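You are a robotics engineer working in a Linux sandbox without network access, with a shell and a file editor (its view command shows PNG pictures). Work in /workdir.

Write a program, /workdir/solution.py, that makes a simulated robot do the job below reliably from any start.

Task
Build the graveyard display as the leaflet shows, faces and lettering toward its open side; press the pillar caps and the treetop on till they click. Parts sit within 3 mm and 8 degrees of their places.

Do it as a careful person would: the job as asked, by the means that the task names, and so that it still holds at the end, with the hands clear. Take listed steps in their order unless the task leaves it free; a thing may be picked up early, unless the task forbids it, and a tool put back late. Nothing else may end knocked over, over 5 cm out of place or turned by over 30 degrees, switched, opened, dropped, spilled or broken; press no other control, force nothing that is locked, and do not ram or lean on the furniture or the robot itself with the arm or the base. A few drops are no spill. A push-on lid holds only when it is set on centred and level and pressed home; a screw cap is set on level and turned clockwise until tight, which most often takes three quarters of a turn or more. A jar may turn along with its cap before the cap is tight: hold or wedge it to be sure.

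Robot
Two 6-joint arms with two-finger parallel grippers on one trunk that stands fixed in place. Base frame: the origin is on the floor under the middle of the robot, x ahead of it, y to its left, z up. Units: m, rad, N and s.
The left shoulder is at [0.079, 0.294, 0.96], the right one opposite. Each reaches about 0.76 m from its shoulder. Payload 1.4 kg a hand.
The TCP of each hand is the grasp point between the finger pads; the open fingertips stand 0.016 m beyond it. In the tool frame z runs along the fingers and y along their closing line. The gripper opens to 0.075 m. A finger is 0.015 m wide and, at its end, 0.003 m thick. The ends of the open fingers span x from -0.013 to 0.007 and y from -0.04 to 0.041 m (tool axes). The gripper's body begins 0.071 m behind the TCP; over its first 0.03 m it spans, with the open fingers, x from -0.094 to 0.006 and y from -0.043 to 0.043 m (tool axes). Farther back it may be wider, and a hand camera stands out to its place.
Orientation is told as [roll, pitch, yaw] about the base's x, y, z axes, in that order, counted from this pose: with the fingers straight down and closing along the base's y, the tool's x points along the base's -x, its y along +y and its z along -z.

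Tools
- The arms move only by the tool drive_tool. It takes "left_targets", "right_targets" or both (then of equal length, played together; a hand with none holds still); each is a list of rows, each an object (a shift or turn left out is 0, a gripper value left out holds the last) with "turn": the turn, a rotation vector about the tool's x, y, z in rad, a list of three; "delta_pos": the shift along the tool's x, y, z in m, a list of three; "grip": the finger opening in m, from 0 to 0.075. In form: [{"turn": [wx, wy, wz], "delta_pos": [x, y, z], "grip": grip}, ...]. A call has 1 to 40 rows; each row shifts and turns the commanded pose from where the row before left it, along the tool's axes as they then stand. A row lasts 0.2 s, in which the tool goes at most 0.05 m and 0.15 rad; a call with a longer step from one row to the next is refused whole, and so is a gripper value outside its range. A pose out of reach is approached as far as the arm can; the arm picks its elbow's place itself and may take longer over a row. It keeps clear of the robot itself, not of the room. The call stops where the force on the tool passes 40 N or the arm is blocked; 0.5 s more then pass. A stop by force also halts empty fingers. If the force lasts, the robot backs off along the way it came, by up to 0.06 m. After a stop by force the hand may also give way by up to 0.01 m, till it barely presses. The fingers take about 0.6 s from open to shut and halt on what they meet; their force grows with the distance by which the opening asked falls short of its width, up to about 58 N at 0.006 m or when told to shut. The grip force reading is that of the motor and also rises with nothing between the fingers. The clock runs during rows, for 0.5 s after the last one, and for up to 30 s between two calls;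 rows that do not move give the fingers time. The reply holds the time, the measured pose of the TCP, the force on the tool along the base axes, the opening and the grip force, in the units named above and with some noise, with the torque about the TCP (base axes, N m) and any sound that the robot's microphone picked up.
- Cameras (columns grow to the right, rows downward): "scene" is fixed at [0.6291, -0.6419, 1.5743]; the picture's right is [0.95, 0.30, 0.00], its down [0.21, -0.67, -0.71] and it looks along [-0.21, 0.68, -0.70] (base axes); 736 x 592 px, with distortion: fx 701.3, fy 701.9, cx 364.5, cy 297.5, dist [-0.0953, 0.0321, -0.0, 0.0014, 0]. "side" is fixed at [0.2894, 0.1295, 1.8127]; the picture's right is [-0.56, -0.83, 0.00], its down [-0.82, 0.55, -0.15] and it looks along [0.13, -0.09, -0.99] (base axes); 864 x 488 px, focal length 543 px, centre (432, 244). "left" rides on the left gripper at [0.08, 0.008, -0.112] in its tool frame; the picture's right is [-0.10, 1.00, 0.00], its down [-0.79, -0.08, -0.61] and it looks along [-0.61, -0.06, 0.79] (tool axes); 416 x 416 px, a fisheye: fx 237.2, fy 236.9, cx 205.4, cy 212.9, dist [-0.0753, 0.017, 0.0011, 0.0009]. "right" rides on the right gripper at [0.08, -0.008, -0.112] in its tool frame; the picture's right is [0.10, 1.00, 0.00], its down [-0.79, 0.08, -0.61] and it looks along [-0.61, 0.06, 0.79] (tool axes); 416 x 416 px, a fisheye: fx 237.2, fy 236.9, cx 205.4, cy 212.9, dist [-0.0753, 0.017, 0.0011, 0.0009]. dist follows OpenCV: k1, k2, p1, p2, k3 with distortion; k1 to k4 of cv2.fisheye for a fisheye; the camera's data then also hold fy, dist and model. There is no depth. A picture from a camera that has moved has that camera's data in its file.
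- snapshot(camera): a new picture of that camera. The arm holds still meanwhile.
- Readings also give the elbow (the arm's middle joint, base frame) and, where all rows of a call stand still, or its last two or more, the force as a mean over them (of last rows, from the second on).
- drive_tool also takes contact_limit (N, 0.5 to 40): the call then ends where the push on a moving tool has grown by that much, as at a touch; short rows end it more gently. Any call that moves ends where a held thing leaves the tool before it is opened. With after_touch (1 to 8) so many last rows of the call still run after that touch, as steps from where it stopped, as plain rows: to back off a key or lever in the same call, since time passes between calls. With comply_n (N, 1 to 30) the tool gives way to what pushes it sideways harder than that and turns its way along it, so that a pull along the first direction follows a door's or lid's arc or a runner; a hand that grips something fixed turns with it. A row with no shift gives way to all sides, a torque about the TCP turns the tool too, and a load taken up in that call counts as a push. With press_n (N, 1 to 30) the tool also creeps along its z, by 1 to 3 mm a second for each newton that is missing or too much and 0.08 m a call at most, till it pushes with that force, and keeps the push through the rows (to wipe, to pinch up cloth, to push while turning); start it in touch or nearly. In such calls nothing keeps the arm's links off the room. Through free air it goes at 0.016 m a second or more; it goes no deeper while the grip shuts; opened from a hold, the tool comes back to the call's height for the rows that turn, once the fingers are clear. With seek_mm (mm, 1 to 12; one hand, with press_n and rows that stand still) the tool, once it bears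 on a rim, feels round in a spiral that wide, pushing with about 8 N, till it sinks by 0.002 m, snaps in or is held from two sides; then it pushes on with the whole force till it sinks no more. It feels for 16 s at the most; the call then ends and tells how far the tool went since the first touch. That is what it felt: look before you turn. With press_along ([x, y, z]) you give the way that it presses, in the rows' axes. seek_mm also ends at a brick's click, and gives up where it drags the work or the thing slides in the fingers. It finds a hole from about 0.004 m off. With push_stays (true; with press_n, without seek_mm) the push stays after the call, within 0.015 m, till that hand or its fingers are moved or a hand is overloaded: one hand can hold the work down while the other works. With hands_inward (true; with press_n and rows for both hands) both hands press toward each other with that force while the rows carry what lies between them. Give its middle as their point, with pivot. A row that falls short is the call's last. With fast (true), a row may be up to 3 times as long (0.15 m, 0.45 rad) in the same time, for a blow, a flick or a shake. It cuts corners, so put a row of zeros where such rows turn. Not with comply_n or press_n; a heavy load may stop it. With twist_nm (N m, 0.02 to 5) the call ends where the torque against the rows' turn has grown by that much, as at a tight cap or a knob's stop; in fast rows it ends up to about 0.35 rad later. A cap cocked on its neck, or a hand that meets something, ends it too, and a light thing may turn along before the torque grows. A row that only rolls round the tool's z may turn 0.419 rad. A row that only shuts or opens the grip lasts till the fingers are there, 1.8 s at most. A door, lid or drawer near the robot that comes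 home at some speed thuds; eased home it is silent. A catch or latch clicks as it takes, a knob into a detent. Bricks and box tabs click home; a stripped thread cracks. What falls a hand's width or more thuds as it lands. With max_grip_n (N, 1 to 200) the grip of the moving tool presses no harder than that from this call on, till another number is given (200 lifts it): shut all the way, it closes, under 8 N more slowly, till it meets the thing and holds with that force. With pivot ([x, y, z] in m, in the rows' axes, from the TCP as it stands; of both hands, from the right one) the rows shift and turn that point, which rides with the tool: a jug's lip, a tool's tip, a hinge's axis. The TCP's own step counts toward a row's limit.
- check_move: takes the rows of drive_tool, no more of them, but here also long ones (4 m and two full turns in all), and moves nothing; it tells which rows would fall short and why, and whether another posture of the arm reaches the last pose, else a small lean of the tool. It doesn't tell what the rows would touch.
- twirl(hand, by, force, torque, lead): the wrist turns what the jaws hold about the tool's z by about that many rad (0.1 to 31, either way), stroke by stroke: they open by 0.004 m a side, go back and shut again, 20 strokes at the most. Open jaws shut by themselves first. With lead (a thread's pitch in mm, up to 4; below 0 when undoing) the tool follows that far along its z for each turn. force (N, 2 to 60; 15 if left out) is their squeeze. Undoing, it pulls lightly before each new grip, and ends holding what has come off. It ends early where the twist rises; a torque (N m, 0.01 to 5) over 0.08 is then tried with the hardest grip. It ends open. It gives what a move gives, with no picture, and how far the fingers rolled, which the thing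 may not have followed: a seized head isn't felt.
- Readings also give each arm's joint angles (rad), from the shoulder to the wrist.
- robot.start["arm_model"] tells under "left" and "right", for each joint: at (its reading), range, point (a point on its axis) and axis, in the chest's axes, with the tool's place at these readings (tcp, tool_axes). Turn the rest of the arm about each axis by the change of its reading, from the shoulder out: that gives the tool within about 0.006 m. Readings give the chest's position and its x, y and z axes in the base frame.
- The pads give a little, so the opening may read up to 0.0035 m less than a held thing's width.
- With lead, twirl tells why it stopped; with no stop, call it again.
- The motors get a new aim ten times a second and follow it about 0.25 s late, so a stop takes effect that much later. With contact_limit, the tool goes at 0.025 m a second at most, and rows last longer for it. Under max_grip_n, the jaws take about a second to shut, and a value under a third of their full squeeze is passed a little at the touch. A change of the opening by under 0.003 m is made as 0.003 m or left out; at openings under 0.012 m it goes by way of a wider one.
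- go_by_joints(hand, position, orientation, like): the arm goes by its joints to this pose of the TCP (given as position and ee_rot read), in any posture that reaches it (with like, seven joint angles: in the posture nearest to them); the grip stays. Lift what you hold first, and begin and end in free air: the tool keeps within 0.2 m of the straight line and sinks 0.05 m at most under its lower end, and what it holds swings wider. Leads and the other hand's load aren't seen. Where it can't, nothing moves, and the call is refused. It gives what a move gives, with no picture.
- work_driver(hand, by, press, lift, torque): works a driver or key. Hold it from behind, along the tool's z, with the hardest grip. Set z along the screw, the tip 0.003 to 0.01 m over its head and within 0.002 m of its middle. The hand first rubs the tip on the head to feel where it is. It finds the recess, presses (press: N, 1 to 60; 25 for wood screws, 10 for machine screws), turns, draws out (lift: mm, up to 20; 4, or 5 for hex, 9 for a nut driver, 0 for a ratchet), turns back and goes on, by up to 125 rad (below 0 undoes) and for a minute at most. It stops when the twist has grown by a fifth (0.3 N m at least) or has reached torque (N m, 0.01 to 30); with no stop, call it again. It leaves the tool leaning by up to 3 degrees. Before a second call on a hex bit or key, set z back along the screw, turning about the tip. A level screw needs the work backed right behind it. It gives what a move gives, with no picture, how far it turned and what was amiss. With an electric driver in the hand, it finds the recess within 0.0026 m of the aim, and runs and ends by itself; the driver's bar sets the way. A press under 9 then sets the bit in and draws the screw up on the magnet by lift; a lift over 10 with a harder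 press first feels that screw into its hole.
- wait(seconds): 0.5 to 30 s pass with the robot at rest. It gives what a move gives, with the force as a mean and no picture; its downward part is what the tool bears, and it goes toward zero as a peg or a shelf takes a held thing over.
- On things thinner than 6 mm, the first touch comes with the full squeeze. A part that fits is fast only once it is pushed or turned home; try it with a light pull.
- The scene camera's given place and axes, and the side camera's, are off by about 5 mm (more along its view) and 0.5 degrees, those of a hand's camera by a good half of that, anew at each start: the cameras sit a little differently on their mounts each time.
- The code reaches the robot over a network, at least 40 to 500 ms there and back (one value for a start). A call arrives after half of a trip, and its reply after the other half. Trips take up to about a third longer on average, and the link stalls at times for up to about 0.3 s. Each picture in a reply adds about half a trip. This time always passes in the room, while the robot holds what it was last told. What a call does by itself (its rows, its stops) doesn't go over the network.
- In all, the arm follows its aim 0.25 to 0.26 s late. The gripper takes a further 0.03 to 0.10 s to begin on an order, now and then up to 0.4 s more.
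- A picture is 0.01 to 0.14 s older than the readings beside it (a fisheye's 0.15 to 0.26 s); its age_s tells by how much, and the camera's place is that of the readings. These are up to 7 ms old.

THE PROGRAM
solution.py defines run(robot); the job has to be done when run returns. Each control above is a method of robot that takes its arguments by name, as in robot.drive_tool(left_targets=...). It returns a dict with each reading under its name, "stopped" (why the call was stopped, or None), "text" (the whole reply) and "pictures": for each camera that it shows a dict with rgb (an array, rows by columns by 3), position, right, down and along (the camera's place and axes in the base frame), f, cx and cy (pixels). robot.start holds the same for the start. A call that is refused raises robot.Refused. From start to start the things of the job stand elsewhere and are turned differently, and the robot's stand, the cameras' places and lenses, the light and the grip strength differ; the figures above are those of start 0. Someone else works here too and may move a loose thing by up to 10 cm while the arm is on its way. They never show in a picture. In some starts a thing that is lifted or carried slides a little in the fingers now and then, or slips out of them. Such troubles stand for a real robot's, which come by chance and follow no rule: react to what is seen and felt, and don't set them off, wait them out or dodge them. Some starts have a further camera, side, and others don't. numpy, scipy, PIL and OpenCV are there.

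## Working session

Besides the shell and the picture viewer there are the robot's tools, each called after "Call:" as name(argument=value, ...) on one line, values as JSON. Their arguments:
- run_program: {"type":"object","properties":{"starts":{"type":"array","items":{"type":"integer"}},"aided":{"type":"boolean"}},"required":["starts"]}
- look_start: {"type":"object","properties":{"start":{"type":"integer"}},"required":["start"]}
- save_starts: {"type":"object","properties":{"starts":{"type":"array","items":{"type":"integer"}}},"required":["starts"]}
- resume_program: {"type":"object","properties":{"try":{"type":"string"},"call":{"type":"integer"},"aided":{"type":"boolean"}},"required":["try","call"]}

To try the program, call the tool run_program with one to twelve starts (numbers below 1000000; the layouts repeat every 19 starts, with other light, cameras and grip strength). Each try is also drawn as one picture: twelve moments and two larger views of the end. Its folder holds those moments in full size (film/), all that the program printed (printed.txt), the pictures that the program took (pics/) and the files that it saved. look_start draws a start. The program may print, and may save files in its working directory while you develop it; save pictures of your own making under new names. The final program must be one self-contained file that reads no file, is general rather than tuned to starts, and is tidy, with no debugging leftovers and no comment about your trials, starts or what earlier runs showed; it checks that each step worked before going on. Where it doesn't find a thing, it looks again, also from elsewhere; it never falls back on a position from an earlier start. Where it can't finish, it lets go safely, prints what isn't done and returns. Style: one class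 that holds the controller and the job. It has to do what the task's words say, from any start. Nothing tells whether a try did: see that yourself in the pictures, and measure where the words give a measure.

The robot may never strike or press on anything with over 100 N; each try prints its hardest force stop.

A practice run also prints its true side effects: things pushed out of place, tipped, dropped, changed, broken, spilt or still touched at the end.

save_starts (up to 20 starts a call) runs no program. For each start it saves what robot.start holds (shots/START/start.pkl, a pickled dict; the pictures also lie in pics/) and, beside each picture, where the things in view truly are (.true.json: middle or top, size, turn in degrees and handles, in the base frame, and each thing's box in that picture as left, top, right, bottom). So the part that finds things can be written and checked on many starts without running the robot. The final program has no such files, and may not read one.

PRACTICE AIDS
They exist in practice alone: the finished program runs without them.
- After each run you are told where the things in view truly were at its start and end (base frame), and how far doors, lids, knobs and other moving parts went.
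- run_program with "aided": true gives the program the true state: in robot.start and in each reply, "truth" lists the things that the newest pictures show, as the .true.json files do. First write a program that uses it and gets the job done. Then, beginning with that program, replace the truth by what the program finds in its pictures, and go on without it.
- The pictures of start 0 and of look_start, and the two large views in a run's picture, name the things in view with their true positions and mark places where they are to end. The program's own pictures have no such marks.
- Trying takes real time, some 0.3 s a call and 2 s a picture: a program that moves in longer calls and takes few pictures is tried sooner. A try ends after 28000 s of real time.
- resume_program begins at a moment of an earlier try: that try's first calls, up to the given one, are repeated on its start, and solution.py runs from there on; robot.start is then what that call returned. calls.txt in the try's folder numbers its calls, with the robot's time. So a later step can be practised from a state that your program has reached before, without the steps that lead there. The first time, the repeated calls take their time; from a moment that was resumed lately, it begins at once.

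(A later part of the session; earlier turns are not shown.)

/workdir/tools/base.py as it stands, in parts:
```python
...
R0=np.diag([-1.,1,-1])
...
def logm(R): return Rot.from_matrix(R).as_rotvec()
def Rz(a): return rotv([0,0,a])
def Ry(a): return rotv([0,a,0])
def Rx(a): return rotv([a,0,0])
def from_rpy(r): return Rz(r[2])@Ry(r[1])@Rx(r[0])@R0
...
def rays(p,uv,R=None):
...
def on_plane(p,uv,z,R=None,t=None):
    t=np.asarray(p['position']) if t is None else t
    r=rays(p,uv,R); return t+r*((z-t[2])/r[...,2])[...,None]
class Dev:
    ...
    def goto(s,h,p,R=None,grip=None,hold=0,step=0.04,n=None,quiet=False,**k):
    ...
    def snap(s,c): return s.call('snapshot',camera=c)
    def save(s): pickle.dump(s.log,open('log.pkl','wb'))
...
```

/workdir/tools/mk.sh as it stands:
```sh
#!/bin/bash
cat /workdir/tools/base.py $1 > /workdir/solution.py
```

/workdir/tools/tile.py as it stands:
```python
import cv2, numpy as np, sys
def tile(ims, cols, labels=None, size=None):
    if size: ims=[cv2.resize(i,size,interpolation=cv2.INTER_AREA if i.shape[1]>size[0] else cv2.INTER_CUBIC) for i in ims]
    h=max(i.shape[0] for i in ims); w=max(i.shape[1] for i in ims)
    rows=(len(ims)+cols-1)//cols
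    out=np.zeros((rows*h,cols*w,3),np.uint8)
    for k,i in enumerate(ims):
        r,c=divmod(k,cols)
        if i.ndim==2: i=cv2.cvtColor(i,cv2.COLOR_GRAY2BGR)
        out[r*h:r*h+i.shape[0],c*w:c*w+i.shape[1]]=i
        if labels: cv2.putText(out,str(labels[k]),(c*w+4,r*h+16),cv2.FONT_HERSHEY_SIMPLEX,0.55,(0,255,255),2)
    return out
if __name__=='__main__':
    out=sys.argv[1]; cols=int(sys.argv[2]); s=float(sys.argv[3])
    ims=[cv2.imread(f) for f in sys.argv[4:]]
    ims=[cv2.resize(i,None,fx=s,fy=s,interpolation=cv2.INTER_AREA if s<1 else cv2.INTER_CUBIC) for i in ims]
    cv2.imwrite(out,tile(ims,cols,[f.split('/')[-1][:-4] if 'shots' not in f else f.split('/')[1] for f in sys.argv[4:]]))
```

```bash
cd /workdir; ls runs/004_start13 runs/004_start13/pics; head -40 runs/004_start13/printed.txt; head -5 runs/004_start13/calls.txt | cut -c1-300; cat > tmp/v.py <<'EOF'
import sys; sys.path.insert(0,'tools')
from base import *; from tile import tile
L=pickle.load(open('runs/004_start13/log.pkl','rb'))
ims=[cv2.resize(r['pictures']['left']['rgb'][::-1,::-1,::-1],None,fx=1.2,fy=1.2,interpolation=cv2.INTER_CUBIC) for n,k,r in L if n=='snapshot' and 'left' in r['pictures']]
cv2.imwrite('tmp/a.png',tile(ims,4))
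EOF
python3 tmp/v.py
```

```text
runs/004_start13:
calls.txt
film
film.png
log.pkl
pics
printed.txt
solution.py

runs/004_start13/pics:
000_left.json
000_left.png
000_right.json
000_right.png
000_scene.json
000_scene.png
000_side.json
000_side.png
006_right.json
006_right.png
008_left.json
008_left.png
010_left.json
010_left.png
013_left.json
013_left.png
015_left.json
015_left.png
017_left.json
017_left.png
020_left.json
020_left.png
022_left.json
022_left.png
024_left.json
024_left.png
025_scene.json
025_scene.png
026_side.json
026_side.png
/workdir/runs/004_start13 ['.link', 'solution.py', 'printed.txt', 'pics'] True
1 right t 2.4 to [ 0.28 -0.36  0.98] err mm [-0.2 -0.4 -4.4] deg [-0.5  0.3 -0.4] F [-0.7, 0.0, -0.2] gap 0.0751 0.1 q [-0.22, -0.002, 0.0, 1.847, 1.3, 1.581, -0.213] None []
t: 2.4
left_position: [0.3075, 0.1342, 0.9587]
left_ee_rot: [-0.002, -0.012, -0.004]
left_ft_force: [0.3, -0.9, 0.1]
left_mean force: [-0.17, 0.09, 0.03]
left_ft_torque: [-0.01, 0.03, 0.0]
left_finger_gap: 0.0751
left_grip_force: 0.1
left_joint angles: [0.518, 0.232, 0.0, 1.648, 1.25, 1.574, 0.515]
left_elbow: [0.13, 0.2601, 1.2169]
right_position: [0.2798, -0.3604, 0.9756]
right_ee_rot: [-0.009, 0.005, -0.007]
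right_ft_force: [-0.7, 0.0, -0.2]
right_mean force: [0.13, -0.01, -0.55]
right_ft_torque: [-0.03, -0.05, 0.02]
right_finger_gap: 0.0751
right_grip_force: 0.1
right_joint angles: [-0.22, -0.002, 0.0, 1.847, 1.3, 1.581, -0.213]
right_elbow: [0.079, -0.3041, 1.2241]
right joints allow a turn about the tool's z of: [2.443, -1.92]
chest position: [-0.0001, 0.0001, 0.9602]
chest axes: [[1.0, 0.0, 0.0], [0.0, 1.0, 0.0], [0.0, 0.0, 1.0]]
dict_keys(['stopped', 'text', 't', 'left_position', 'left_ee_rot', 'left_ft_force', 'left_mean force', 'left_ft_torque', 'left_finger_gap', 'left_grip_force', 'left_joint angles', 'left_elbow', 'right_position', 'right_ee_rot', 'right_ft_force', 'right_mean force', 'right_ft_torque', 'right_finger_gap', 'right_grip_force', 'right_joint angles', 'right_elbow', "right joints allow a turn about the tool's z of", 'chest position', 'chest axes', 'truth', 'pictures'])
2 right t 3.7 to [ 0.28 -0.36  0.98] err mm [-0.1 -0.4 -4.3] deg [-0.5  0.3 -0.4] F [-0.2, 0.0, -0.6] gap 0.0751 0.0 q [-0.22, -0.002, 0.0, 1.847, 1.3, 1.581, -0.213] None []
3 right t 4.9 to [ 0.28 -0.36  0.98] err mm [-0.1 -0.4 -4.3] deg [-0.5  0.3 -0.4] F [0.3, 0.1, -0.8] gap 0.0751 0.0 q [-0.22, -0.002, 0.0, 1.847, 1.3, 1.581, -0.213] None []
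4 right t 6.2 to [ 0.28 -0.36  0.98] err mm [-0.1 -0.4 -4.3] deg [-0.5  0.3 -0.4] F [0.7, 0.3, 0.0] gap 0.0751 0.2 q [-0.22, -0.002, 0.0, 1.847, 1.3, 1.581, -0.213] None []
taken
dict_keys(['stopped', 'text', 'taken', 'truth', 'pictures'])
6 left t 8.9 to [0.5  0.24 0.97] err mm [ 0.5 -1.   0.5] deg [-0.2  0.4  0.3] F [1.1, -0.7, -0.1] gap 0.0751 0.1 q [0.176, 0.105, 0.0, 1.957, 0.223, 1.705, 0.12] None []
8 left t 10.7 to [0.5  0.14 0.97] err mm [-1.2  2.6  3.3] deg [-0.3 -0.2 -0.7] F [-1.0, 1.0, 0.1] gap 0.0751 0.1 q [0.429, 0.199, 0.0, 1.834, 0.276, 1.883, 0.281] None []
10 left t 12.6 to [0.5  0.04 0.97] err mm [-1.3  1.9  3.7] deg [-0.4 -0.2 -0.6] F [-0.3, 1.0, 0.4] gap 0.0751 0.0 q [0.646, 0.403, 0.0, 1.55, 0.417, 2.04, 0.445] None []
12 left t 14.3 to [ 0.5  -0.04  0.97] err mm [-1.3  1.4  4.1] deg [-0.6 -0.2 -0.7] F [-2.9, 2.6, -1.5] gap 0.0751 0.0 q [0.78, 0.635, 0.0, 1.185, 0.606, 2.129, 0.56] None []
14 left t 16.1 to [ 0.47 -0.04  0.88] err mm [ 1.8 -2.  10.8] deg [-0.5 -0.1 -0.5] F [0.6, 0.1, 1.7] gap 0.0751 0.1 q [0.827, 0.635, 0.0, 1.517, 0.298, 2.161, 0.604] None []
16 left t 17.8 to [0.47 0.04 0.88] err mm [ 3.   0.8 -4.4] deg [0.6 0.3 0.7] F [1.2, -1.1, 0.2] gap 0.0751 0.0 q [0.695, 0.471, 0.0, 1.85, 0.093, 2.094, 0.497] None []
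18 left t 19.7 to [0.47 0.14 0.88] err mm [ 1.1  1.3 -5.6] deg [0.6 0.8 0.7] F [1.4, -0.8, -0.4] gap 0.0751 0.1 q [0.475, 0.284, 0.0, 2.142, -0.079, 1.939, 0.325] None []
20 left t 21.5 to [0.47 0.24 0.88] err mm [ 0.4 -0.1 -5. ] deg [0.3 1.  0.6] F [0.5, -0.6, -0.5] gap 0.0751 0.1 q [0.195, 0.169, 0.0, 2.299, -0.169, 1.73, 0.131] None []
1 2.4 s drive_tool
2 3.7 s drive_tool
3 4.9 s drive_tool
4 6.2 s drive_tool
5 6.4 s snapshot
```

View /workdir/tmp/a.png

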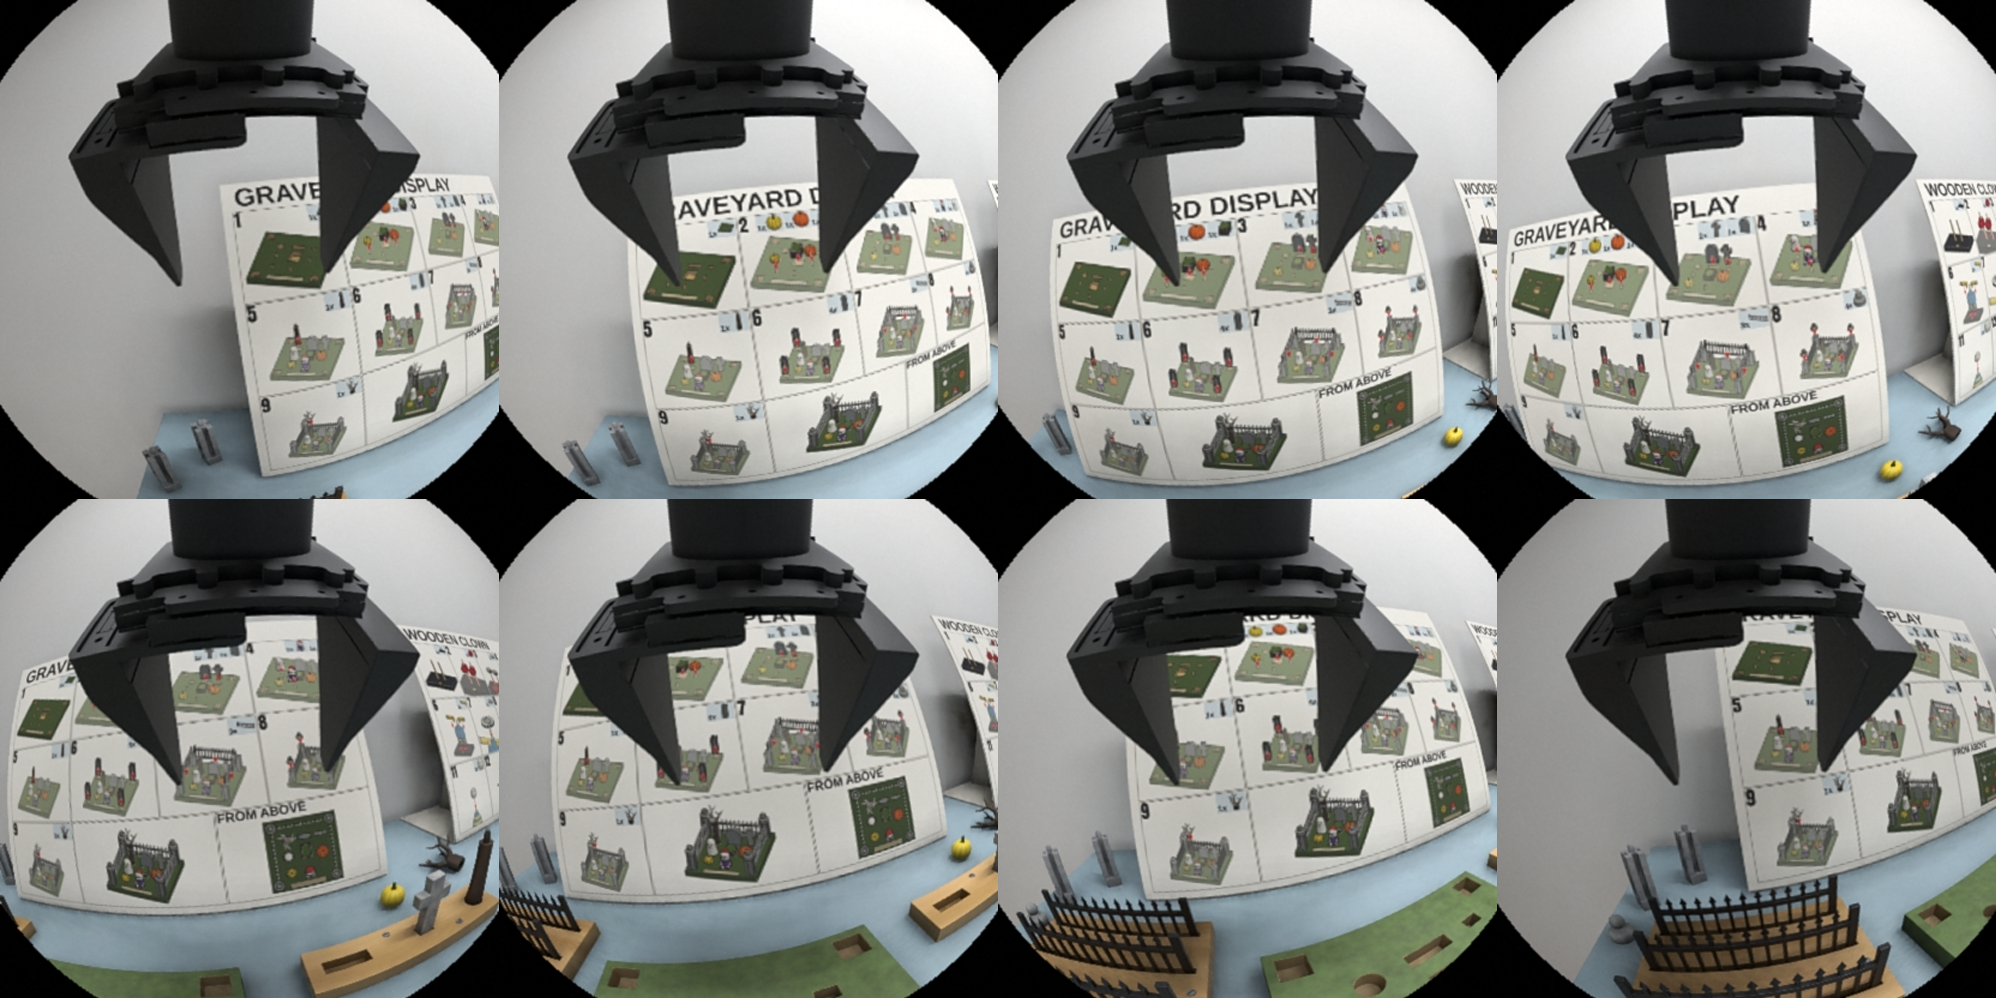

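```bash
cd /workdir; python3 - <<'EOF'
import sys; sys.path.insert(0,'tools')
from base import *
L=pickle.load(open('runs/004_start13/log.pkl','rb'))
P=[r['pictures']['left'] for n,k,r in L if n=='snapshot' and 'left' in r['pictures']]
def tri(obs):
    A=np.zeros((3,3));b=np.zeros(3)
    for i,(u,v) in obs:
        u=415-(u%499)/1.2; v=415-(v%499)/1.2
        r=rays(P[i],np.array([u,v])); M=np.eye(3)-np.outer(r,r); A+=M; b+=M@P[i]['position']
    return np.linalg.solve(A,b)
print(tri([(0,(221,185)),(2,(1053,221)),(3,(1508,228))]))
print(tri([(0,(263,476)),(1,(668,485)),(6,(1147,898)),(7,(1752,888))]))
print(tri([(3,(1888,440)),(2,(1443,417)),(4,(386,877)),(5,(945,840))]))
print(P[0]['position'])
EOF
```

```text
[0.63265374 0.25480759 1.01753988]
[0.54437002 0.24061848 0.74336055]
[ 0.56300289 -0.18502791  0.7411737 ]
[0.3633 0.2455 0.9817]
```

```bash
cd /workdir; cat > tmp/e1.py <<'EOF'
def run(robot):
    d=Dev(robot)
    try:
        d.goto('right',[0.28,-0.42,0.98],R0)
        R=Ry(-np.radians(52))@R0
        d.goto('left',[0.5,0.2,0.99],R)
        for cz,ys in [(0.945,[0.195,0.085,-0.02,-0.13]),(0.865,[-0.13,-0.02,0.085,0.195]),(0.79,[0.195,0.06,-0.11])]:
            for y in ys:
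                cx=0.548+(cz-0.74)*0.32+(0.25-y)*0.02
                d.goto('left',[cx-0.024,y,cz+0.05],R,hold=2)
                d.snap('left')
    finally: d.save()
EOF
tools/mk.sh tmp/e1.py
```

```text
(no output)
```

Call:
run_program(starts=[13])

```text
start 13: the program ran to its end; ended at 25 s after 24 calls; force stops 0; side effects: none; picture: runs/005_start13/film.png
truly, at the start (base frame, m): display plinth middle [0.376, 0.064, 0.753], turned -86.0 degrees; stone pillar middle [0.293, 0.188, 0.772], turned -106.0 degrees; stone pillar middle [0.313, 0.292, 0.772], turned 161.0 degrees; stone pillar middle [0.544, 0.345, 0.772], turned -51.0 degrees; stone pillar middle [0.59, 0.304, 0.772], turned 29.0 degrees; fence panel middle [0.485, 0.255, 0.766], turned -90.0 degrees; fence panel middle [0.447, 0.255, 0.766], turned -90.0 degrees; fence panel middle [0.409, 0.255, 0.766], turned -90.0 degrees; headstone middle [0.375, -0.125, 0.767], turned 29.0 degrees; stone cross middle [0.45, -0.141, 0.773], turned -90.0 degrees; tree trunk middle [0.45, -0.195, 0.78], turned -90.0 degrees; moss mound middle [0.235, 0.027, 0.753], turned -140.0 degrees; orange model pumpkin middle [0.294, -0.089, 0.755], turned -107.0 degrees; yellow model pumpkin middle [0.509, -0.147, 0.752], turned 106.0 degrees; model ghost middle [0.363, -0.236, 0.76], turned -176.0 degrees; tiny doll middle [0.354, -0.168, 0.762], turned -3.0 degrees
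truly, at the end (base frame, m): display plinth middle [0.376, 0.064, 0.753], turned -86.0 degrees; stone pillar middle [0.293, 0.188, 0.772], turned -106.0 degrees; stone pillar middle [0.313, 0.292, 0.772], turned 161.0 degrees; stone pillar middle [0.544, 0.345, 0.772], turned -51.0 degrees; stone pillar middle [0.59, 0.304, 0.772], turned 29.0 degrees; fence panel middle [0.485, 0.255, 0.766], turned -90.0 degrees; fence panel middle [0.447, 0.255, 0.766], turned -90.0 degrees; fence panel middle [0.409, 0.255, 0.766], turned -90.0 degrees; headstone middle [0.375, -0.125, 0.767], turned 29.0 degrees; stone cross middle [0.45, -0.141, 0.773], turned -90.0 degrees; tree trunk middle [0.45, -0.195, 0.78], turned -90.0 degrees; moss mound middle [0.235, 0.027, 0.753], turned -140.0 degrees; orange model pumpkin middle [0.294, -0.089, 0.755], turned -107.0 degrees; yellow model pumpkin middle [0.509, -0.147, 0.752], turned 106.0 degrees; model ghost middle [0.363, -0.236, 0.76], turned -176.0 degrees; tiny doll middle [0.354, -0.168, 0.762], turned -3.0 degrees
1 right t 2.4 to [ 0.28 -0.42  0.98] err mm [-1.5 -0.2 -2.6] deg [-0.9  0.1 -0.2] F [-1.7, 1.2, -1.0] gap 0.0751 0.1 q [-0.422, 0.058, 0.0, 1.777, 1.302, 1.585, -0.419] None []
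2 left t 4.5 to [0.5  0.2  0.99] err mm [-1.  -2.9 -1.6] deg [-0.4  0.8 -0.1] F [0.5, -0.1, 0.2] gap 0.0751 0.0 q [0.293, 0.106, 0.0, 1.897, 0.265, 1.791, 0.19] None []
3 left t 6.1 to [0.5907 0.195  0.995 ] err mm [-1.7  0.4  3.6] deg [-0.3 -1.1  0.5] F [-1.8, -0.1, -0.2] gap 0.0751 0.1 q [0.243, 0.412, 0.0, 1.491, 0.328, 1.768, 0.157] None []
5 left t 8.0 to [0.5929 0.085  0.995 ] err mm [0.1 0.8 4.2] deg [-0.5 -0.8 -0.9] F [-2.6, 2.7, -0.8] gap 0.0751 0.1 q [0.461, 0.593, 0.0, 1.203, 0.473, 1.918, 0.288] None []
7 left t 9.9 to [ 0.595 -0.02   0.995] err mm [ 0.1 -0.1  7.6] deg [-0.7 -0.8 -0.7] F [-1.7, 2.4, -0.7] gap 0.0751 0.0 q [0.635, 1.0, 0.0, 0.463, 0.857, 2.047, 0.419] None []
9 left t 10.9 to [ 0.5972 -0.13    0.995 ] err mm [ -1.9 108.2   6.5] deg [-0.7 -0.7 -0.6] F [-1.5, 1.6, -0.7] gap 0.0751 0.1 q [0.639, 1.037, 0.0, 0.394, 0.894, 2.053, 0.424] None []
11 left t 12.8 to [ 0.5716 -0.13    0.915 ] err mm [ -3.1 108.4 -11. ] deg [ 0.7  1.1 -0.6] F [1.5, -1.4, 0.6] gap 0.0751 0.0 q [0.67, 0.85, 0.0, 1.114, 0.41, 2.073, 0.447] None []
13 left t 14.7 to [ 0.5694 -0.02    0.915 ] err mm [ -4.5 109.2  -8.9] deg [0.6 0.7 0.7] F [1.7, -0.7, 0.2] gap 0.0751 0.1 q [0.487, 0.578, 0.0, 1.585, 0.15, 1.96, 0.323] None []
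15 left t 16.6 to [0.5673 0.085  0.915 ] err mm [ -3.6 106.2  -6.3] deg [0.3 0.9 0.7] F [2.2, -0.3, -0.8] gap 0.0751 0.0 q [0.269, 0.433, 0.0, 1.806, 0.03, 1.791, 0.175] None []
17 left t 18.4 to [0.5651 0.195  0.915 ] err mm [ -2.6 106.6  -7.6] deg [-0.1  1.   0.6] F [1.9, 0.3, -0.1] gap 0.0751 0.0 q [-0.002, 0.377, 0.0, 1.895, -0.021, 1.58, 0.007] None []
19 left t 20.1 to [0.5411 0.195  0.84  ] err mm [  0.5 107.    5.5] deg [-0.1 -0.7  0.6] F [-0.3, -0.7, 1.6] gap 0.0751 0.1 q [-0.003, 0.443, 0.0, 2.122, -0.344, 1.576, 0.005] None []
21 left t 22.2 to [0.5438 0.06   0.84  ] err mm [ -4.3 106.3   3.8] deg [-0.4 -0.9 -0.7] F [-1.7, 0.6, 0.2] gap 0.0751 0.0 q [0.339, 0.506, 0.0, 2.021, -0.284, 1.826, 0.206] None []
23 left t 24.5 to [ 0.5472 -0.11    0.84  ] err mm [ -4.  107.9   5.9] deg [-0.6 -0.7 -0.7] F [-1.4, 1.5, -0.1] gap 0.0751 0.0 q [0.67, 0.775, 0.0, 1.513, 0.049, 2.073, 0.447] None []
```

```bash
cd /workdir; cat > tmp/v.py <<'EOF'
import sys; sys.path.insert(0,'tools')
from base import *; from tile import tile
L=pickle.load(open('runs/005_start13/log.pkl','rb'))
print(L[9][2]['text'][:600])
ims=[cv2.resize(r['pictures']['left']['rgb'][::-1,::-1,::-1][170:416,60:356],None,fx=2.2,fy=2.2,interpolation=cv2.INTER_CUBIC) for n,k,r in L if n=='snapshot' and 'left' in r['pictures']]
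cv2.imwrite('tmp/a.png',tile([ims[i] for i in (0,1,2,4,5,6,9,10)],3))
EOF
python3 tmp/v.py
```

```text
t: 10.9
left_position: [0.5953, -0.0218, 1.0015]
left_ee_rot: [-0.019, -0.92, 0.005]
left_ft_force: [-1.5, 1.6, -0.7]
left_ft_torque: [-0.01, -0.03, -0.05]
left_finger_gap: 0.0751
left_grip_force: 0.1
left_joint angles: [0.639, 1.037, 0.0, 0.394, 0.894, 2.053, 0.424]
left_elbow: [0.258, 0.1519, 1.0942]
left hand out of reach, approached as far as the arm can: row 1 (row 1: the arm is stretched; short by 0.032 m and 0.0 rad)
right_position: [0.279, -0.4205, 0.9777]
right_ee_rot: [-0.016, 0.0, -0.005]
right_ft_force: [-1.3, -0.3, -0.9]
right_ft_torque: [-0.06, -0.01, -0.01]
right_finger_gap: 0.0
```

View /workdir/tmp/a.png

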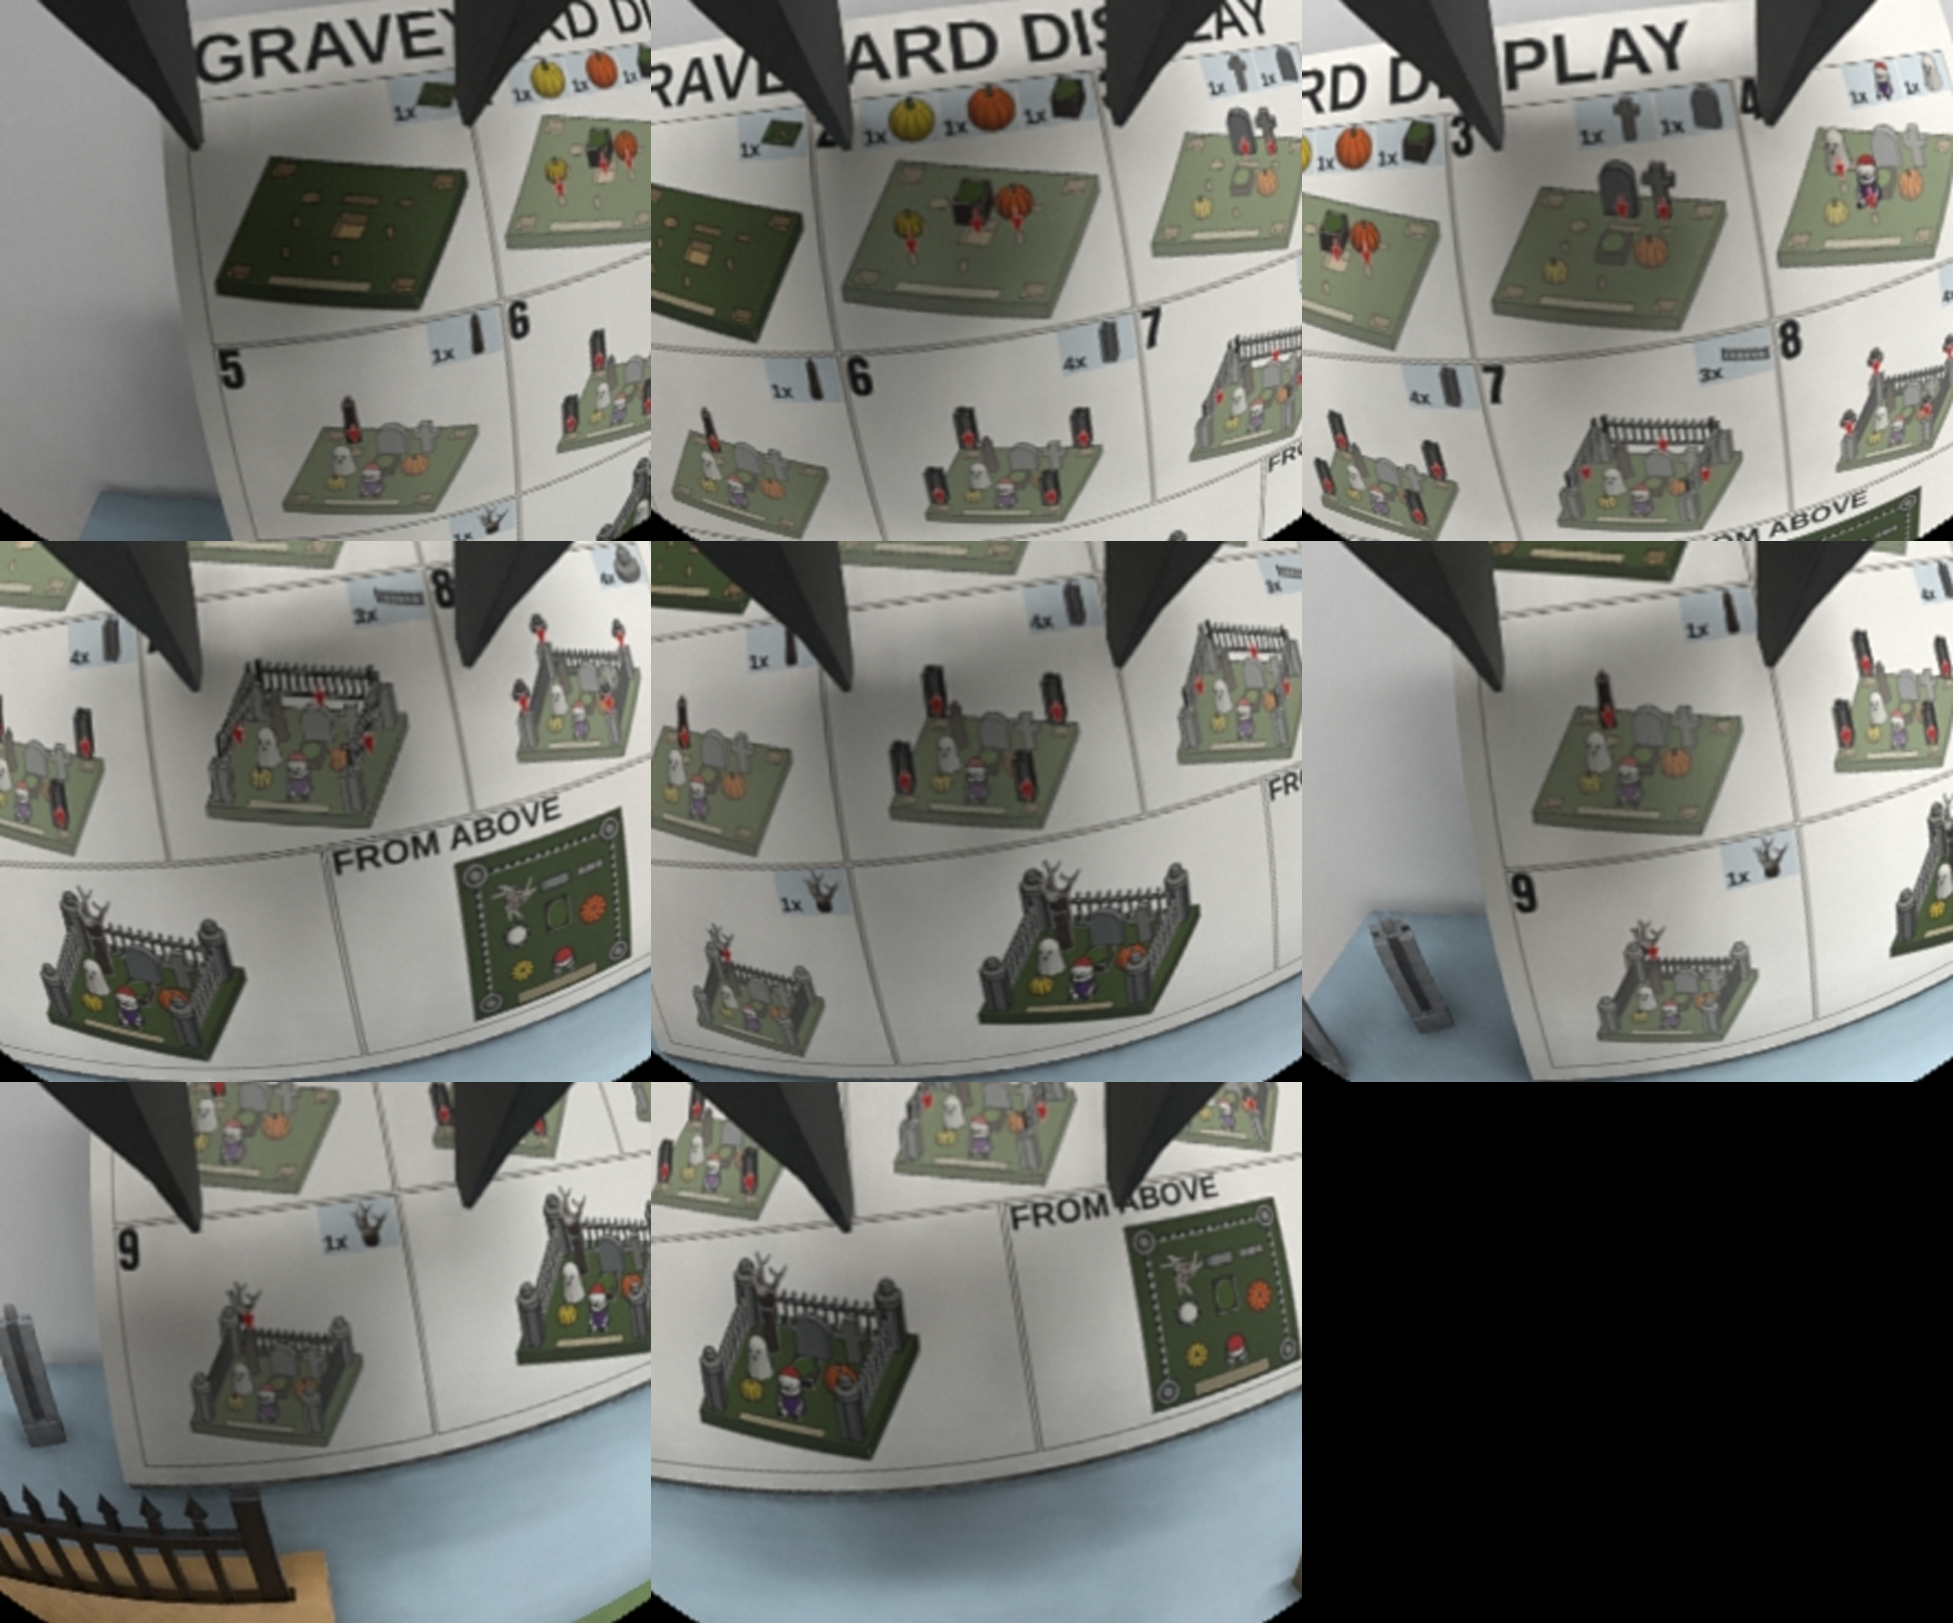

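```bash
cd /workdir
cat >> tools/base.py <<'EOF'
class Kin:
    IDX=[0,1,3,4,5,6]
    def __init__(s,start,h):
        m=start['arm_model'][h]; i=s.IDX; c=np.array([0,0,0.96])
        s.at=np.array(m['at'])[i]; s.rng=np.array(m['range'])[i]; s.pt=np.array(m['point'])[i]+c
        s.ax=np.array(m['axis'])[i]; s.ax/=np.linalg.norm(s.ax,axis=1)[:,None]
        s.p=np.array(m['tcp'])+c; u,_,v=np.linalg.svd(np.array(m['tool_axes']).T); s.R=u@v
    def fk(s,q,jac=False):
        R=np.eye(3); t=np.zeros(3); A=[];P=[]
        Rs=Rot.from_rotvec(s.ax*(q-s.at)[:,None]).as_matrix()
        for j in range(6):
            A.append(R@s.ax[j]); P.append(R@s.pt[j]+t)
            t=t+R@(s.pt[j]-Rs[j]@s.pt[j]); R=R@Rs[j]
        p=R@s.p+t; R=R@s.R
        if not jac: return p,R
        A=np.array(A);P=np.array(P)
        return p,R,np.vstack([np.cross(A,p-P).T,A.T]),P
    def ik(s,p,R,q):
        q=np.array(q,float)
        for _ in range(40):
            a,B,J,_=s.fk(q,True); e=np.r_[p-a,logm(R@B.T)]
            if np.abs(e).max()<1e-6: break
            dq=np.linalg.solve(J.T@J+1e-6*np.eye(6),J.T@e); q=q+dq*min(1,0.4/np.abs(dq).max())
            q[2]=max(q[2],0.27)
        return q,np.abs(e).max()<1e-4 and np.all(q>s.rng[:,0]+.02) and np.all(q<s.rng[:,1]-.02)
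def orient(psi,tilt): return Rz(np.radians(psi))@Ry(-np.radians(tilt))@R0
EOF
python3 - <<'EOF'
import sys; sys.path.insert(0,'tools')
from base import *
np.set_printoptions(precision=4,suppress=True,linewidth=150)
L=pickle.load(open('runs/004_start13/log.pkl','rb'))
K=Kin(L[0][2],'left')
for n,k,r in L:
    if 'left_position' in r:
        q=np.array(r['left_joint angles'])[K.IDX]; p,R=K.fk(q)
        print((p-r['left_position'])*1e3,logm(R.T@from_rpy(r['left_ee_rot']))*1e3)
for h in ('left','right'):
    K=Kin(L[0][2],h)
    p,R,J,P=K.fk(np.array([0,0,np.pi/2,np.pi/2,np.pi/2,0]),True); print(p,R,J[3:].T,P,sep='\n')
EOF
```

```text
[-0.3014  0.0987  0.0777] [-0.936  -0.282  -0.9771]
[-0.0703  0.4932  0.0777] [-0.9123 -0.2771  1.0228]
[-0.0703  0.4932  0.0777] [-0.9123 -0.2771  1.0228]
[-0.0703  0.4932  0.0777] [-0.9123 -0.2771  1.0228]
[-0.0703  0.4932  0.0777] [-0.9123 -0.2771  1.0228]
[-0.0289  0.0018 -0.4397] [-1.2077 -1.615  -0.7739]
[-0.1043  0.1773 -0.0989] [-0.6307 -0.257   0.4812]
[0.2572 0.2285 0.2822] [-1.79    1.1461  0.0905]
[0.2518 0.4301 0.0688] [1.187  0.057  0.4672]
[0.3096 0.1737 0.1752] [-0.6508  2.3408  0.0379]
[-0.4044 -0.2371  0.165 ] [-0.1585 -0.7369 -1.665 ]
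[-0.2801  0.0387 -0.2893] [-0.3712 -0.6246 -1.1789]
[-0.6663  0.2994 -0.4407] [ 0.7369 -1.1885 -0.9653]
[0.281  0.3    1.0437]
[[-1.  0.  0.]
 [ 0.  1.  0.]
 [-0.  0. -1.]]
[[ 0.      0.     -1.    ]
 [ 0.      1.      0.    ]
 [ 0.      1.      0.    ]
 [ 0.      1.      0.    ]
 [ 1.     -0.      0.0001]
 [-0.     -0.      1.    ]]
[[0.06   0.3    0.9191]
 [0.08   0.2999 0.96  ]
 [0.08   0.3    1.224 ]
 [0.325  0.3    1.284 ]
 [0.3645 0.3001 1.2101]
 [0.325  0.3    1.1747]]
[ 0.2811 -0.3     1.0437]
[[-1.      0.0001  0.0001]
 [ 0.0001  1.     -0.0001]
 [-0.0001 -0.0001 -1.    ]]
[[ 0.      0.      1.    ]
 [ 0.      1.      0.    ]
 [ 0.      1.     -0.    ]
 [ 0.      1.     -0.    ]
 [-1.      0.     -0.0001]
 [ 0.0001 -0.0001 -1.    ]]
[[ 0.06   -0.3     0.9191]
 [ 0.08   -0.3     0.96  ]
 [ 0.08   -0.3     1.224 ]
 [ 0.3249 -0.3     1.284 ]
 [ 0.3645 -0.3     1.21  ]
 [ 0.325  -0.3     1.1747]]
```

```bash
cd /workdir; cat >> tools/base.py <<'EOF'
LO=np.array([-2.58309,-1.53589,0.03491,-1.53589,0.03491,-2.05949]); HI=np.array([3.01942,2.05949,3.05433,1.53589,3.10669,2.05949])
FORE=np.hypot(.245,.06); BEND=np.arctan2(.06,.245)
def fk(h,q,jac=False):
    s=1 if h=='left' else -1
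    b=np.array([.06,.3*s,.96]); A=Rz(-s*q[0]); sh=b+A@[.02,0,0]
    B=A@Ry(q[1]); el=sh+B@[0,0,.264]
    C=B@Ry(q[2]); wp=el+C@[-.06,0,.245]
    D=C@Ry(q[3]); W=wp+D@[0,0,.074]
    E=D@Rx(-s*(q[4]-np.pi/2)); F=E@Rz(-s*q[5]); p=W+F@[.044,0,.1664]
    if not jac: return p,F
    ax=np.array([[0,0,-s],A[:,1],A[:,1],A[:,1],-s*D[:,0],-s*E[:,2]]); P=np.array([b,sh,el,wp,W,W])
    return p,F,np.vstack([np.cross(ax,p-P).T,ax.T]),P
def ik(h,p,R):
    s=1 if h=='left' else -1
    W=np.asarray(p)-R@[.044,0,.1664]-[.06,.3*s,.96]; a=np.arctan2(W[1],W[0]); M=Rz(-a)@R; z=M[:,2]
    lat=np.arcsin(np.clip(-z[1],-1,1)); pitch=np.arctan2(z[0],z[2])%(2*np.pi)
    N=(Ry(pitch)@Rx(lat)).T@M; roll=np.arctan2(N[1,0],N[0,0])
    x=np.hypot(W[0],W[1])-.02-.074*np.sin(pitch); y=W[2]-.074*np.cos(pitch); r=np.hypot(x,y)
    c=(r*r-.264**2-FORE**2)/(2*.264*FORE); e=np.arccos(np.clip(c,-1,1))
    q2=np.arctan2(x,y)-np.arctan2(FORE*np.sin(e),.264+FORE*np.cos(e)); q3=e+BEND
    q=np.array([-s*a,q2,q3,pitch-q2-q3,np.pi/2-s*lat,-s*roll])
    return q,min((.264+FORE-r)*10,(q-LO).min(),(HI-q).min())
def joints(r,h): return np.array(r[h+'_joint angles'])[[0,1,3,4,5,6]]
EOF
python3 - <<'EOF'
import sys; sys.path.insert(0,'tools')
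from base import *
np.set_printoptions(precision=4,suppress=True,linewidth=150)
L=pickle.load(open('runs/004_start13/log.pkl','rb'))
for h in('left','right'):
  for n,k,r in L[::3]:
    if 'left_position' in r:
        q=joints(r,h); p,R=fk(h,q)
        print((p-r[h+'_position'])*1e3,logm(R.T@from_rpy(r[h+'_ee_rot']))*1e3,ik(h,p,R)[0]-q)
  K=Kin(L[0][2],h); q=np.array([.3,.4,1.2,.5,2.,.7]); print(fk(h,q)[0]-K.fk(q)[0],np.abs(fk(h,q,True)[2]-K.fk(q,True)[2]).max(), ik(h,*fk(h,q)))
d=pickle.load(open('shots/13/start.pkl','rb'))
P=d['pictures']
print(on_plane(P['scene'],(np.array([(1331,186),(1503,247),(1533,303),(1567,329),(1426,405),(1451,198)])-[1178,0])/.8,0.748))
EOF
```

```text
[-0.3028  0.0636 -0.0683] [-0.9333 -0.3355 -0.9635] [ 0. -0.  0. -0.  0. -0.]
[-0.0716  0.4581 -0.0683] [-0.9097 -0.3306  1.0364] [-0. -0.  0. -0.  0. -0.]
[ 0.06   -0.0372 -0.5669] [-1.2256 -1.6548 -0.7744] [ 0. -0.  0.  0.  0. -0.]
[ 0.3178  0.3863 -0.0083] [1.1838 0.0163 0.4243] [ 0. -0.  0. -0.  0.  0.]
[-0.2167  0.0046 -0.4155] [-0.3812 -0.6661 -1.2036] [ 0.  0.  0. -0.  0.  0.]
[ 0.0001 -0.     -0.0001] 0.0001352985258883943 (array([0.3, 0.4, 1.2, 0.5, 2. , 0.7]), np.float64(0.5828516672901024))
[ 0.095  -0.117  -0.0714] [ 0.3011 -0.0707  0.9632] [-0. -0.  0.  0.  0.  0.]
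[-0.0477 -0.0336 -0.4318] [-0.2528 -0.4874 -0.0036] [-0. -0.  0. -0.  0. -0.]
[-0.0627 -0.0302 -0.324 ] [-0.4642  0.49   -0.0136] [-0. -0.  0. -0.  0. -0.]
[-0.2847 -0.3578 -0.4232] [-0.4551 -1.5288  0.005 ] [ 0. -0.  0. -0.  0.  0.]
[ 0.1364 -0.3049 -0.1166] [ 0.0951  0.6384 -0.0144] [-0. -0.  0. -0.  0. -0.]
[ 0.      0.     -0.0001] 0.00011997344945494093 (array([0.3, 0.4, 1.2, 0.5, 2. , 0.7]), np.float64(0.5828516672901024))
[[ 0.5242 -0.228   0.748 ]
 [ 0.2542  0.1025  0.748 ]
 [ 0.2673  0.2509  0.748 ]
 [ 0.2423  0.3218  0.748 ]
 [ 0.4965  0.3656  0.748 ]
 [ 0.2909 -0.0829  0.748 ]]
```

```bash
cd /workdir; cat > tmp/e1.py <<'EOF'
def run(robot):
    d=Dev(robot)
    def views(h,c,z,vs,back=0.012):
        a=np.degrees(np.arctan2(c[1]-(.3 if h=='left' else -.3),c[0]-.06))
        first=True
        for ps,t in vs:
            R=orient(a+ps,t); dirn=np.array([np.cos(np.radians(a+ps)),np.sin(np.radians(a+ps)),0])
            p=np.r_[c,z]-dirn*(back+0.02*t/35)
            if ik(h,p,R)[1]<0.03: print('skip',c,ps,t); continue
            if first:
                d.goto(h,np.r_[d.cmd[h][0][:2],0.9],quiet=True); d.goto(h,np.r_[p[:2],0.9],R,quiet=True); first=False
            d.goto(h,p,R,hold=1,quiet=True); d.snap(h); print(len(d.log)-1,h,c,ps,t)
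    try:
        d.goto('right',[0.28,-0.42,0.98],R0)
        views('left',[0.376,0.064],0.80,[(0,-10),(45,-10),(90,0),(-45,0),(30,25)],back=-0.03)
        views('left',[0.293,0.188],0.83,[(-80,0),(-30,0),(30,0),(80,0),(40,35),(0,35)])
        views('left',[0.2673,0.2509],0.79,[(0,0),(0,25)],back=0)
        views('left',[0.409,0.255],0.825,[(0,0),(60,10),(-60,10),(0,30)])
        d.goto('left',np.r_[d.cmd['left'][0][:2],0.95]); d.goto('left',[0.28,0.42,0.98],R0)
        views('right',[0.235,0.027],0.795,[(-60,0),(0,0),(0,30),(40,30)])
        views('right',[0.294,-0.089],0.80,[(0,0),(0,30)])
        views('right',[0.375,-0.125],0.825,[(-90,0),(0,0),(70,10),(0,30)])
        views('right',[0.354,-0.168],0.82,[(-100,0),(-50,20),(0,30),(50,20),(100,0)])
        views('right',[0.363,-0.236],0.81,[(-100,0),(-50,20),(0,30),(50,20),(100,0)])
        views('right',[0.45,-0.168],0.845,[(0,0),(0,30),(60,20),(-60,20)])
        views('right',[0.524,-0.228],0.82,[(-60,10),(0,10),(60,10),(100,0),(-30,30)])
    finally: d.save()
EOF
tools/mk.sh tmp/e1.py
```

```text
(no output)
```

Call:
run_program(starts=[13], aided=true)

```text
start 13: the program ran to its end; ended at 149 s after 117 calls; force stops 0; side effects: none; picture: runs/006_start13/film.png
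truly, at the start (base frame, m): display plinth middle [0.376, 0.064, 0.753], turned -86.0 degrees; stone pillar middle [0.293, 0.188, 0.772], turned -106.0 degrees; stone pillar middle [0.313, 0.292, 0.772], turned 161.0 degrees; stone pillar middle [0.544, 0.345, 0.772], turned -51.0 degrees; stone pillar middle [0.59, 0.304, 0.772], turned 29.0 degrees; fence panel middle [0.485, 0.255, 0.766], turned -90.0 degrees; fence panel middle [0.447, 0.255, 0.766], turned -90.0 degrees; fence panel middle [0.409, 0.255, 0.766], turned -90.0 degrees; headstone middle [0.375, -0.125, 0.767], turned 29.0 degrees; stone cross middle [0.45, -0.141, 0.773], turned -90.0 degrees; tree trunk middle [0.45, -0.195, 0.78], turned -90.0 degrees; moss mound middle [0.235, 0.027, 0.753], turned -140.0 degrees; orange model pumpkin middle [0.294, -0.089, 0.755], turned -107.0 degrees; yellow model pumpkin middle [0.509, -0.147, 0.752], turned 106.0 degrees; model ghost middle [0.363, -0.236, 0.76], turned -176.0 degrees; tiny doll middle [0.354, -0.168, 0.762], turned -3.0 degrees
truly, at the end (base frame, m): display plinth middle [0.445, 0.055, 0.753], turned -86.0 degrees; stone pillar middle [0.293, 0.188, 0.772], turned -106.0 degrees; stone pillar middle [0.276, 0.319, 0.749], turned 112.0 degrees; stone pillar middle [0.544, 0.345, 0.772], turned -51.0 degrees; stone pillar middle [0.59, 0.304, 0.772], turned 29.0 degrees; fence panel middle [0.485, 0.255, 0.766], turned -90.0 degrees; fence panel middle [0.447, 0.255, 0.766], turned -90.0 degrees; fence panel middle [0.409, 0.254, 0.766], turned -90.0 degrees; headstone middle [0.375, -0.125, 0.767], turned 29.0 degrees; stone cross middle [0.45, -0.141, 0.773], turned -90.0 degrees; tree trunk middle [0.45, -0.195, 0.78],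 turned -90.0 degrees; moss mound middle [0.235, 0.027, 0.753], turned -140.0 degrees; orange model pumpkin middle [0.294, -0.089, 0.755], turned -107.0 degrees; yellow model pumpkin middle [0.509, -0.147, 0.752], turned 106.0 degrees; model ghost middle [0.363, -0.236, 0.76], turned -176.0 degrees; tiny doll middle [0.354, -0.168, 0.762], turned -3.0 degrees
1 right t 2.4 to [ 0.28 -0.42  0.98] err mm [-1.   0.  -2.6] deg [-0.9  0.1 -0.2] F [-1.8, 1.2, -1.0] gap 0.0751 0.1 q [-0.421, 0.059, 0.0, 1.777, 1.302, 1.585, -0.417] None []
5 left [0.376, 0.064] 0 -10
7 left [0.376, 0.064] 45 -10
9 left [0.376, 0.064] 90 0
11 left [0.376, 0.064] -45 0
13 left [0.376, 0.064] 30 25
17 left [0.293, 0.188] -80 0
19 left [0.293, 0.188] -30 0
21 left [0.293, 0.188] 30 0
23 left [0.293, 0.188] 80 0
25 left [0.293, 0.188] 40 35
27 left [0.293, 0.188] 0 35
31 left [0.2673, 0.2509] 0 0
33 left [0.2673, 0.2509] 0 25
37 left [0.409, 0.255] 0 0
39 left [0.409, 0.255] 60 10
41 left [0.409, 0.255] -60 10
43 left [0.409, 0.255] 0 30
44 left t 59.4 to [0.3801 0.2587 0.95  ] err mm [-49.8  84.8 -86.7] deg [-6.5 27.1 45.7] F [-1.0, -0.9, -1.5] gap 0.0751 0.0 q [-0.208, 0.222, 0.0, 2.051, 0.834, 1.611, 0.471] None []
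45 left t 61.0 to [0.28 0.42 0.98] err mm [-109.9  -21.5  -31.1] deg [-7.1 26.  46. ] F [0.1, -0.3, -0.3] gap 0.0751 0.1 q [-0.73, 0.126, 0.0, 1.997, 1.478, 1.595, 0.093] None []
49 right [0.235, 0.027] -60 0
51 right [0.235, 0.027] 0 0
53 right [0.235, 0.027] 0 30
55 right [0.235, 0.027] 40 30
59 right [0.294, -0.089] 0 0
61 right [0.294, -0.089] 0 30
65 right [0.375, -0.125] -90 0
67 right [0.375, -0.125] 0 0
69 right [0.375, -0.125] 70 10
71 right [0.375, -0.125] 0 30
75 right [0.354, -0.168] -100 0
77 right [0.354, -0.168] -50 20
79 right [0.354, -0.168] 0 30
81 right [0.354, -0.168] 50 20
83 right [0.354, -0.168] 100 0
87 right [0.363, -0.236] -100 0
89 right [0.363, -0.236] -50 20
91 right [0.363, -0.236] 0 30
93 right [0.363, -0.236] 50 20
95 right [0.363, -0.236] 100 0
99 right [0.45, -0.168] 0 0
101 right [0.45, -0.168] 0 30
103 right [0.45, -0.168] 60 20
105 right [0.45, -0.168] -60 20
109 right [0.524, -0.228] -60 10
111 right [0.524, -0.228] 0 10
113 right [0.524, -0.228] 60 10
115 right [0.524, -0.228] 100 0
117 right [0.524, -0.228] -30 30
```

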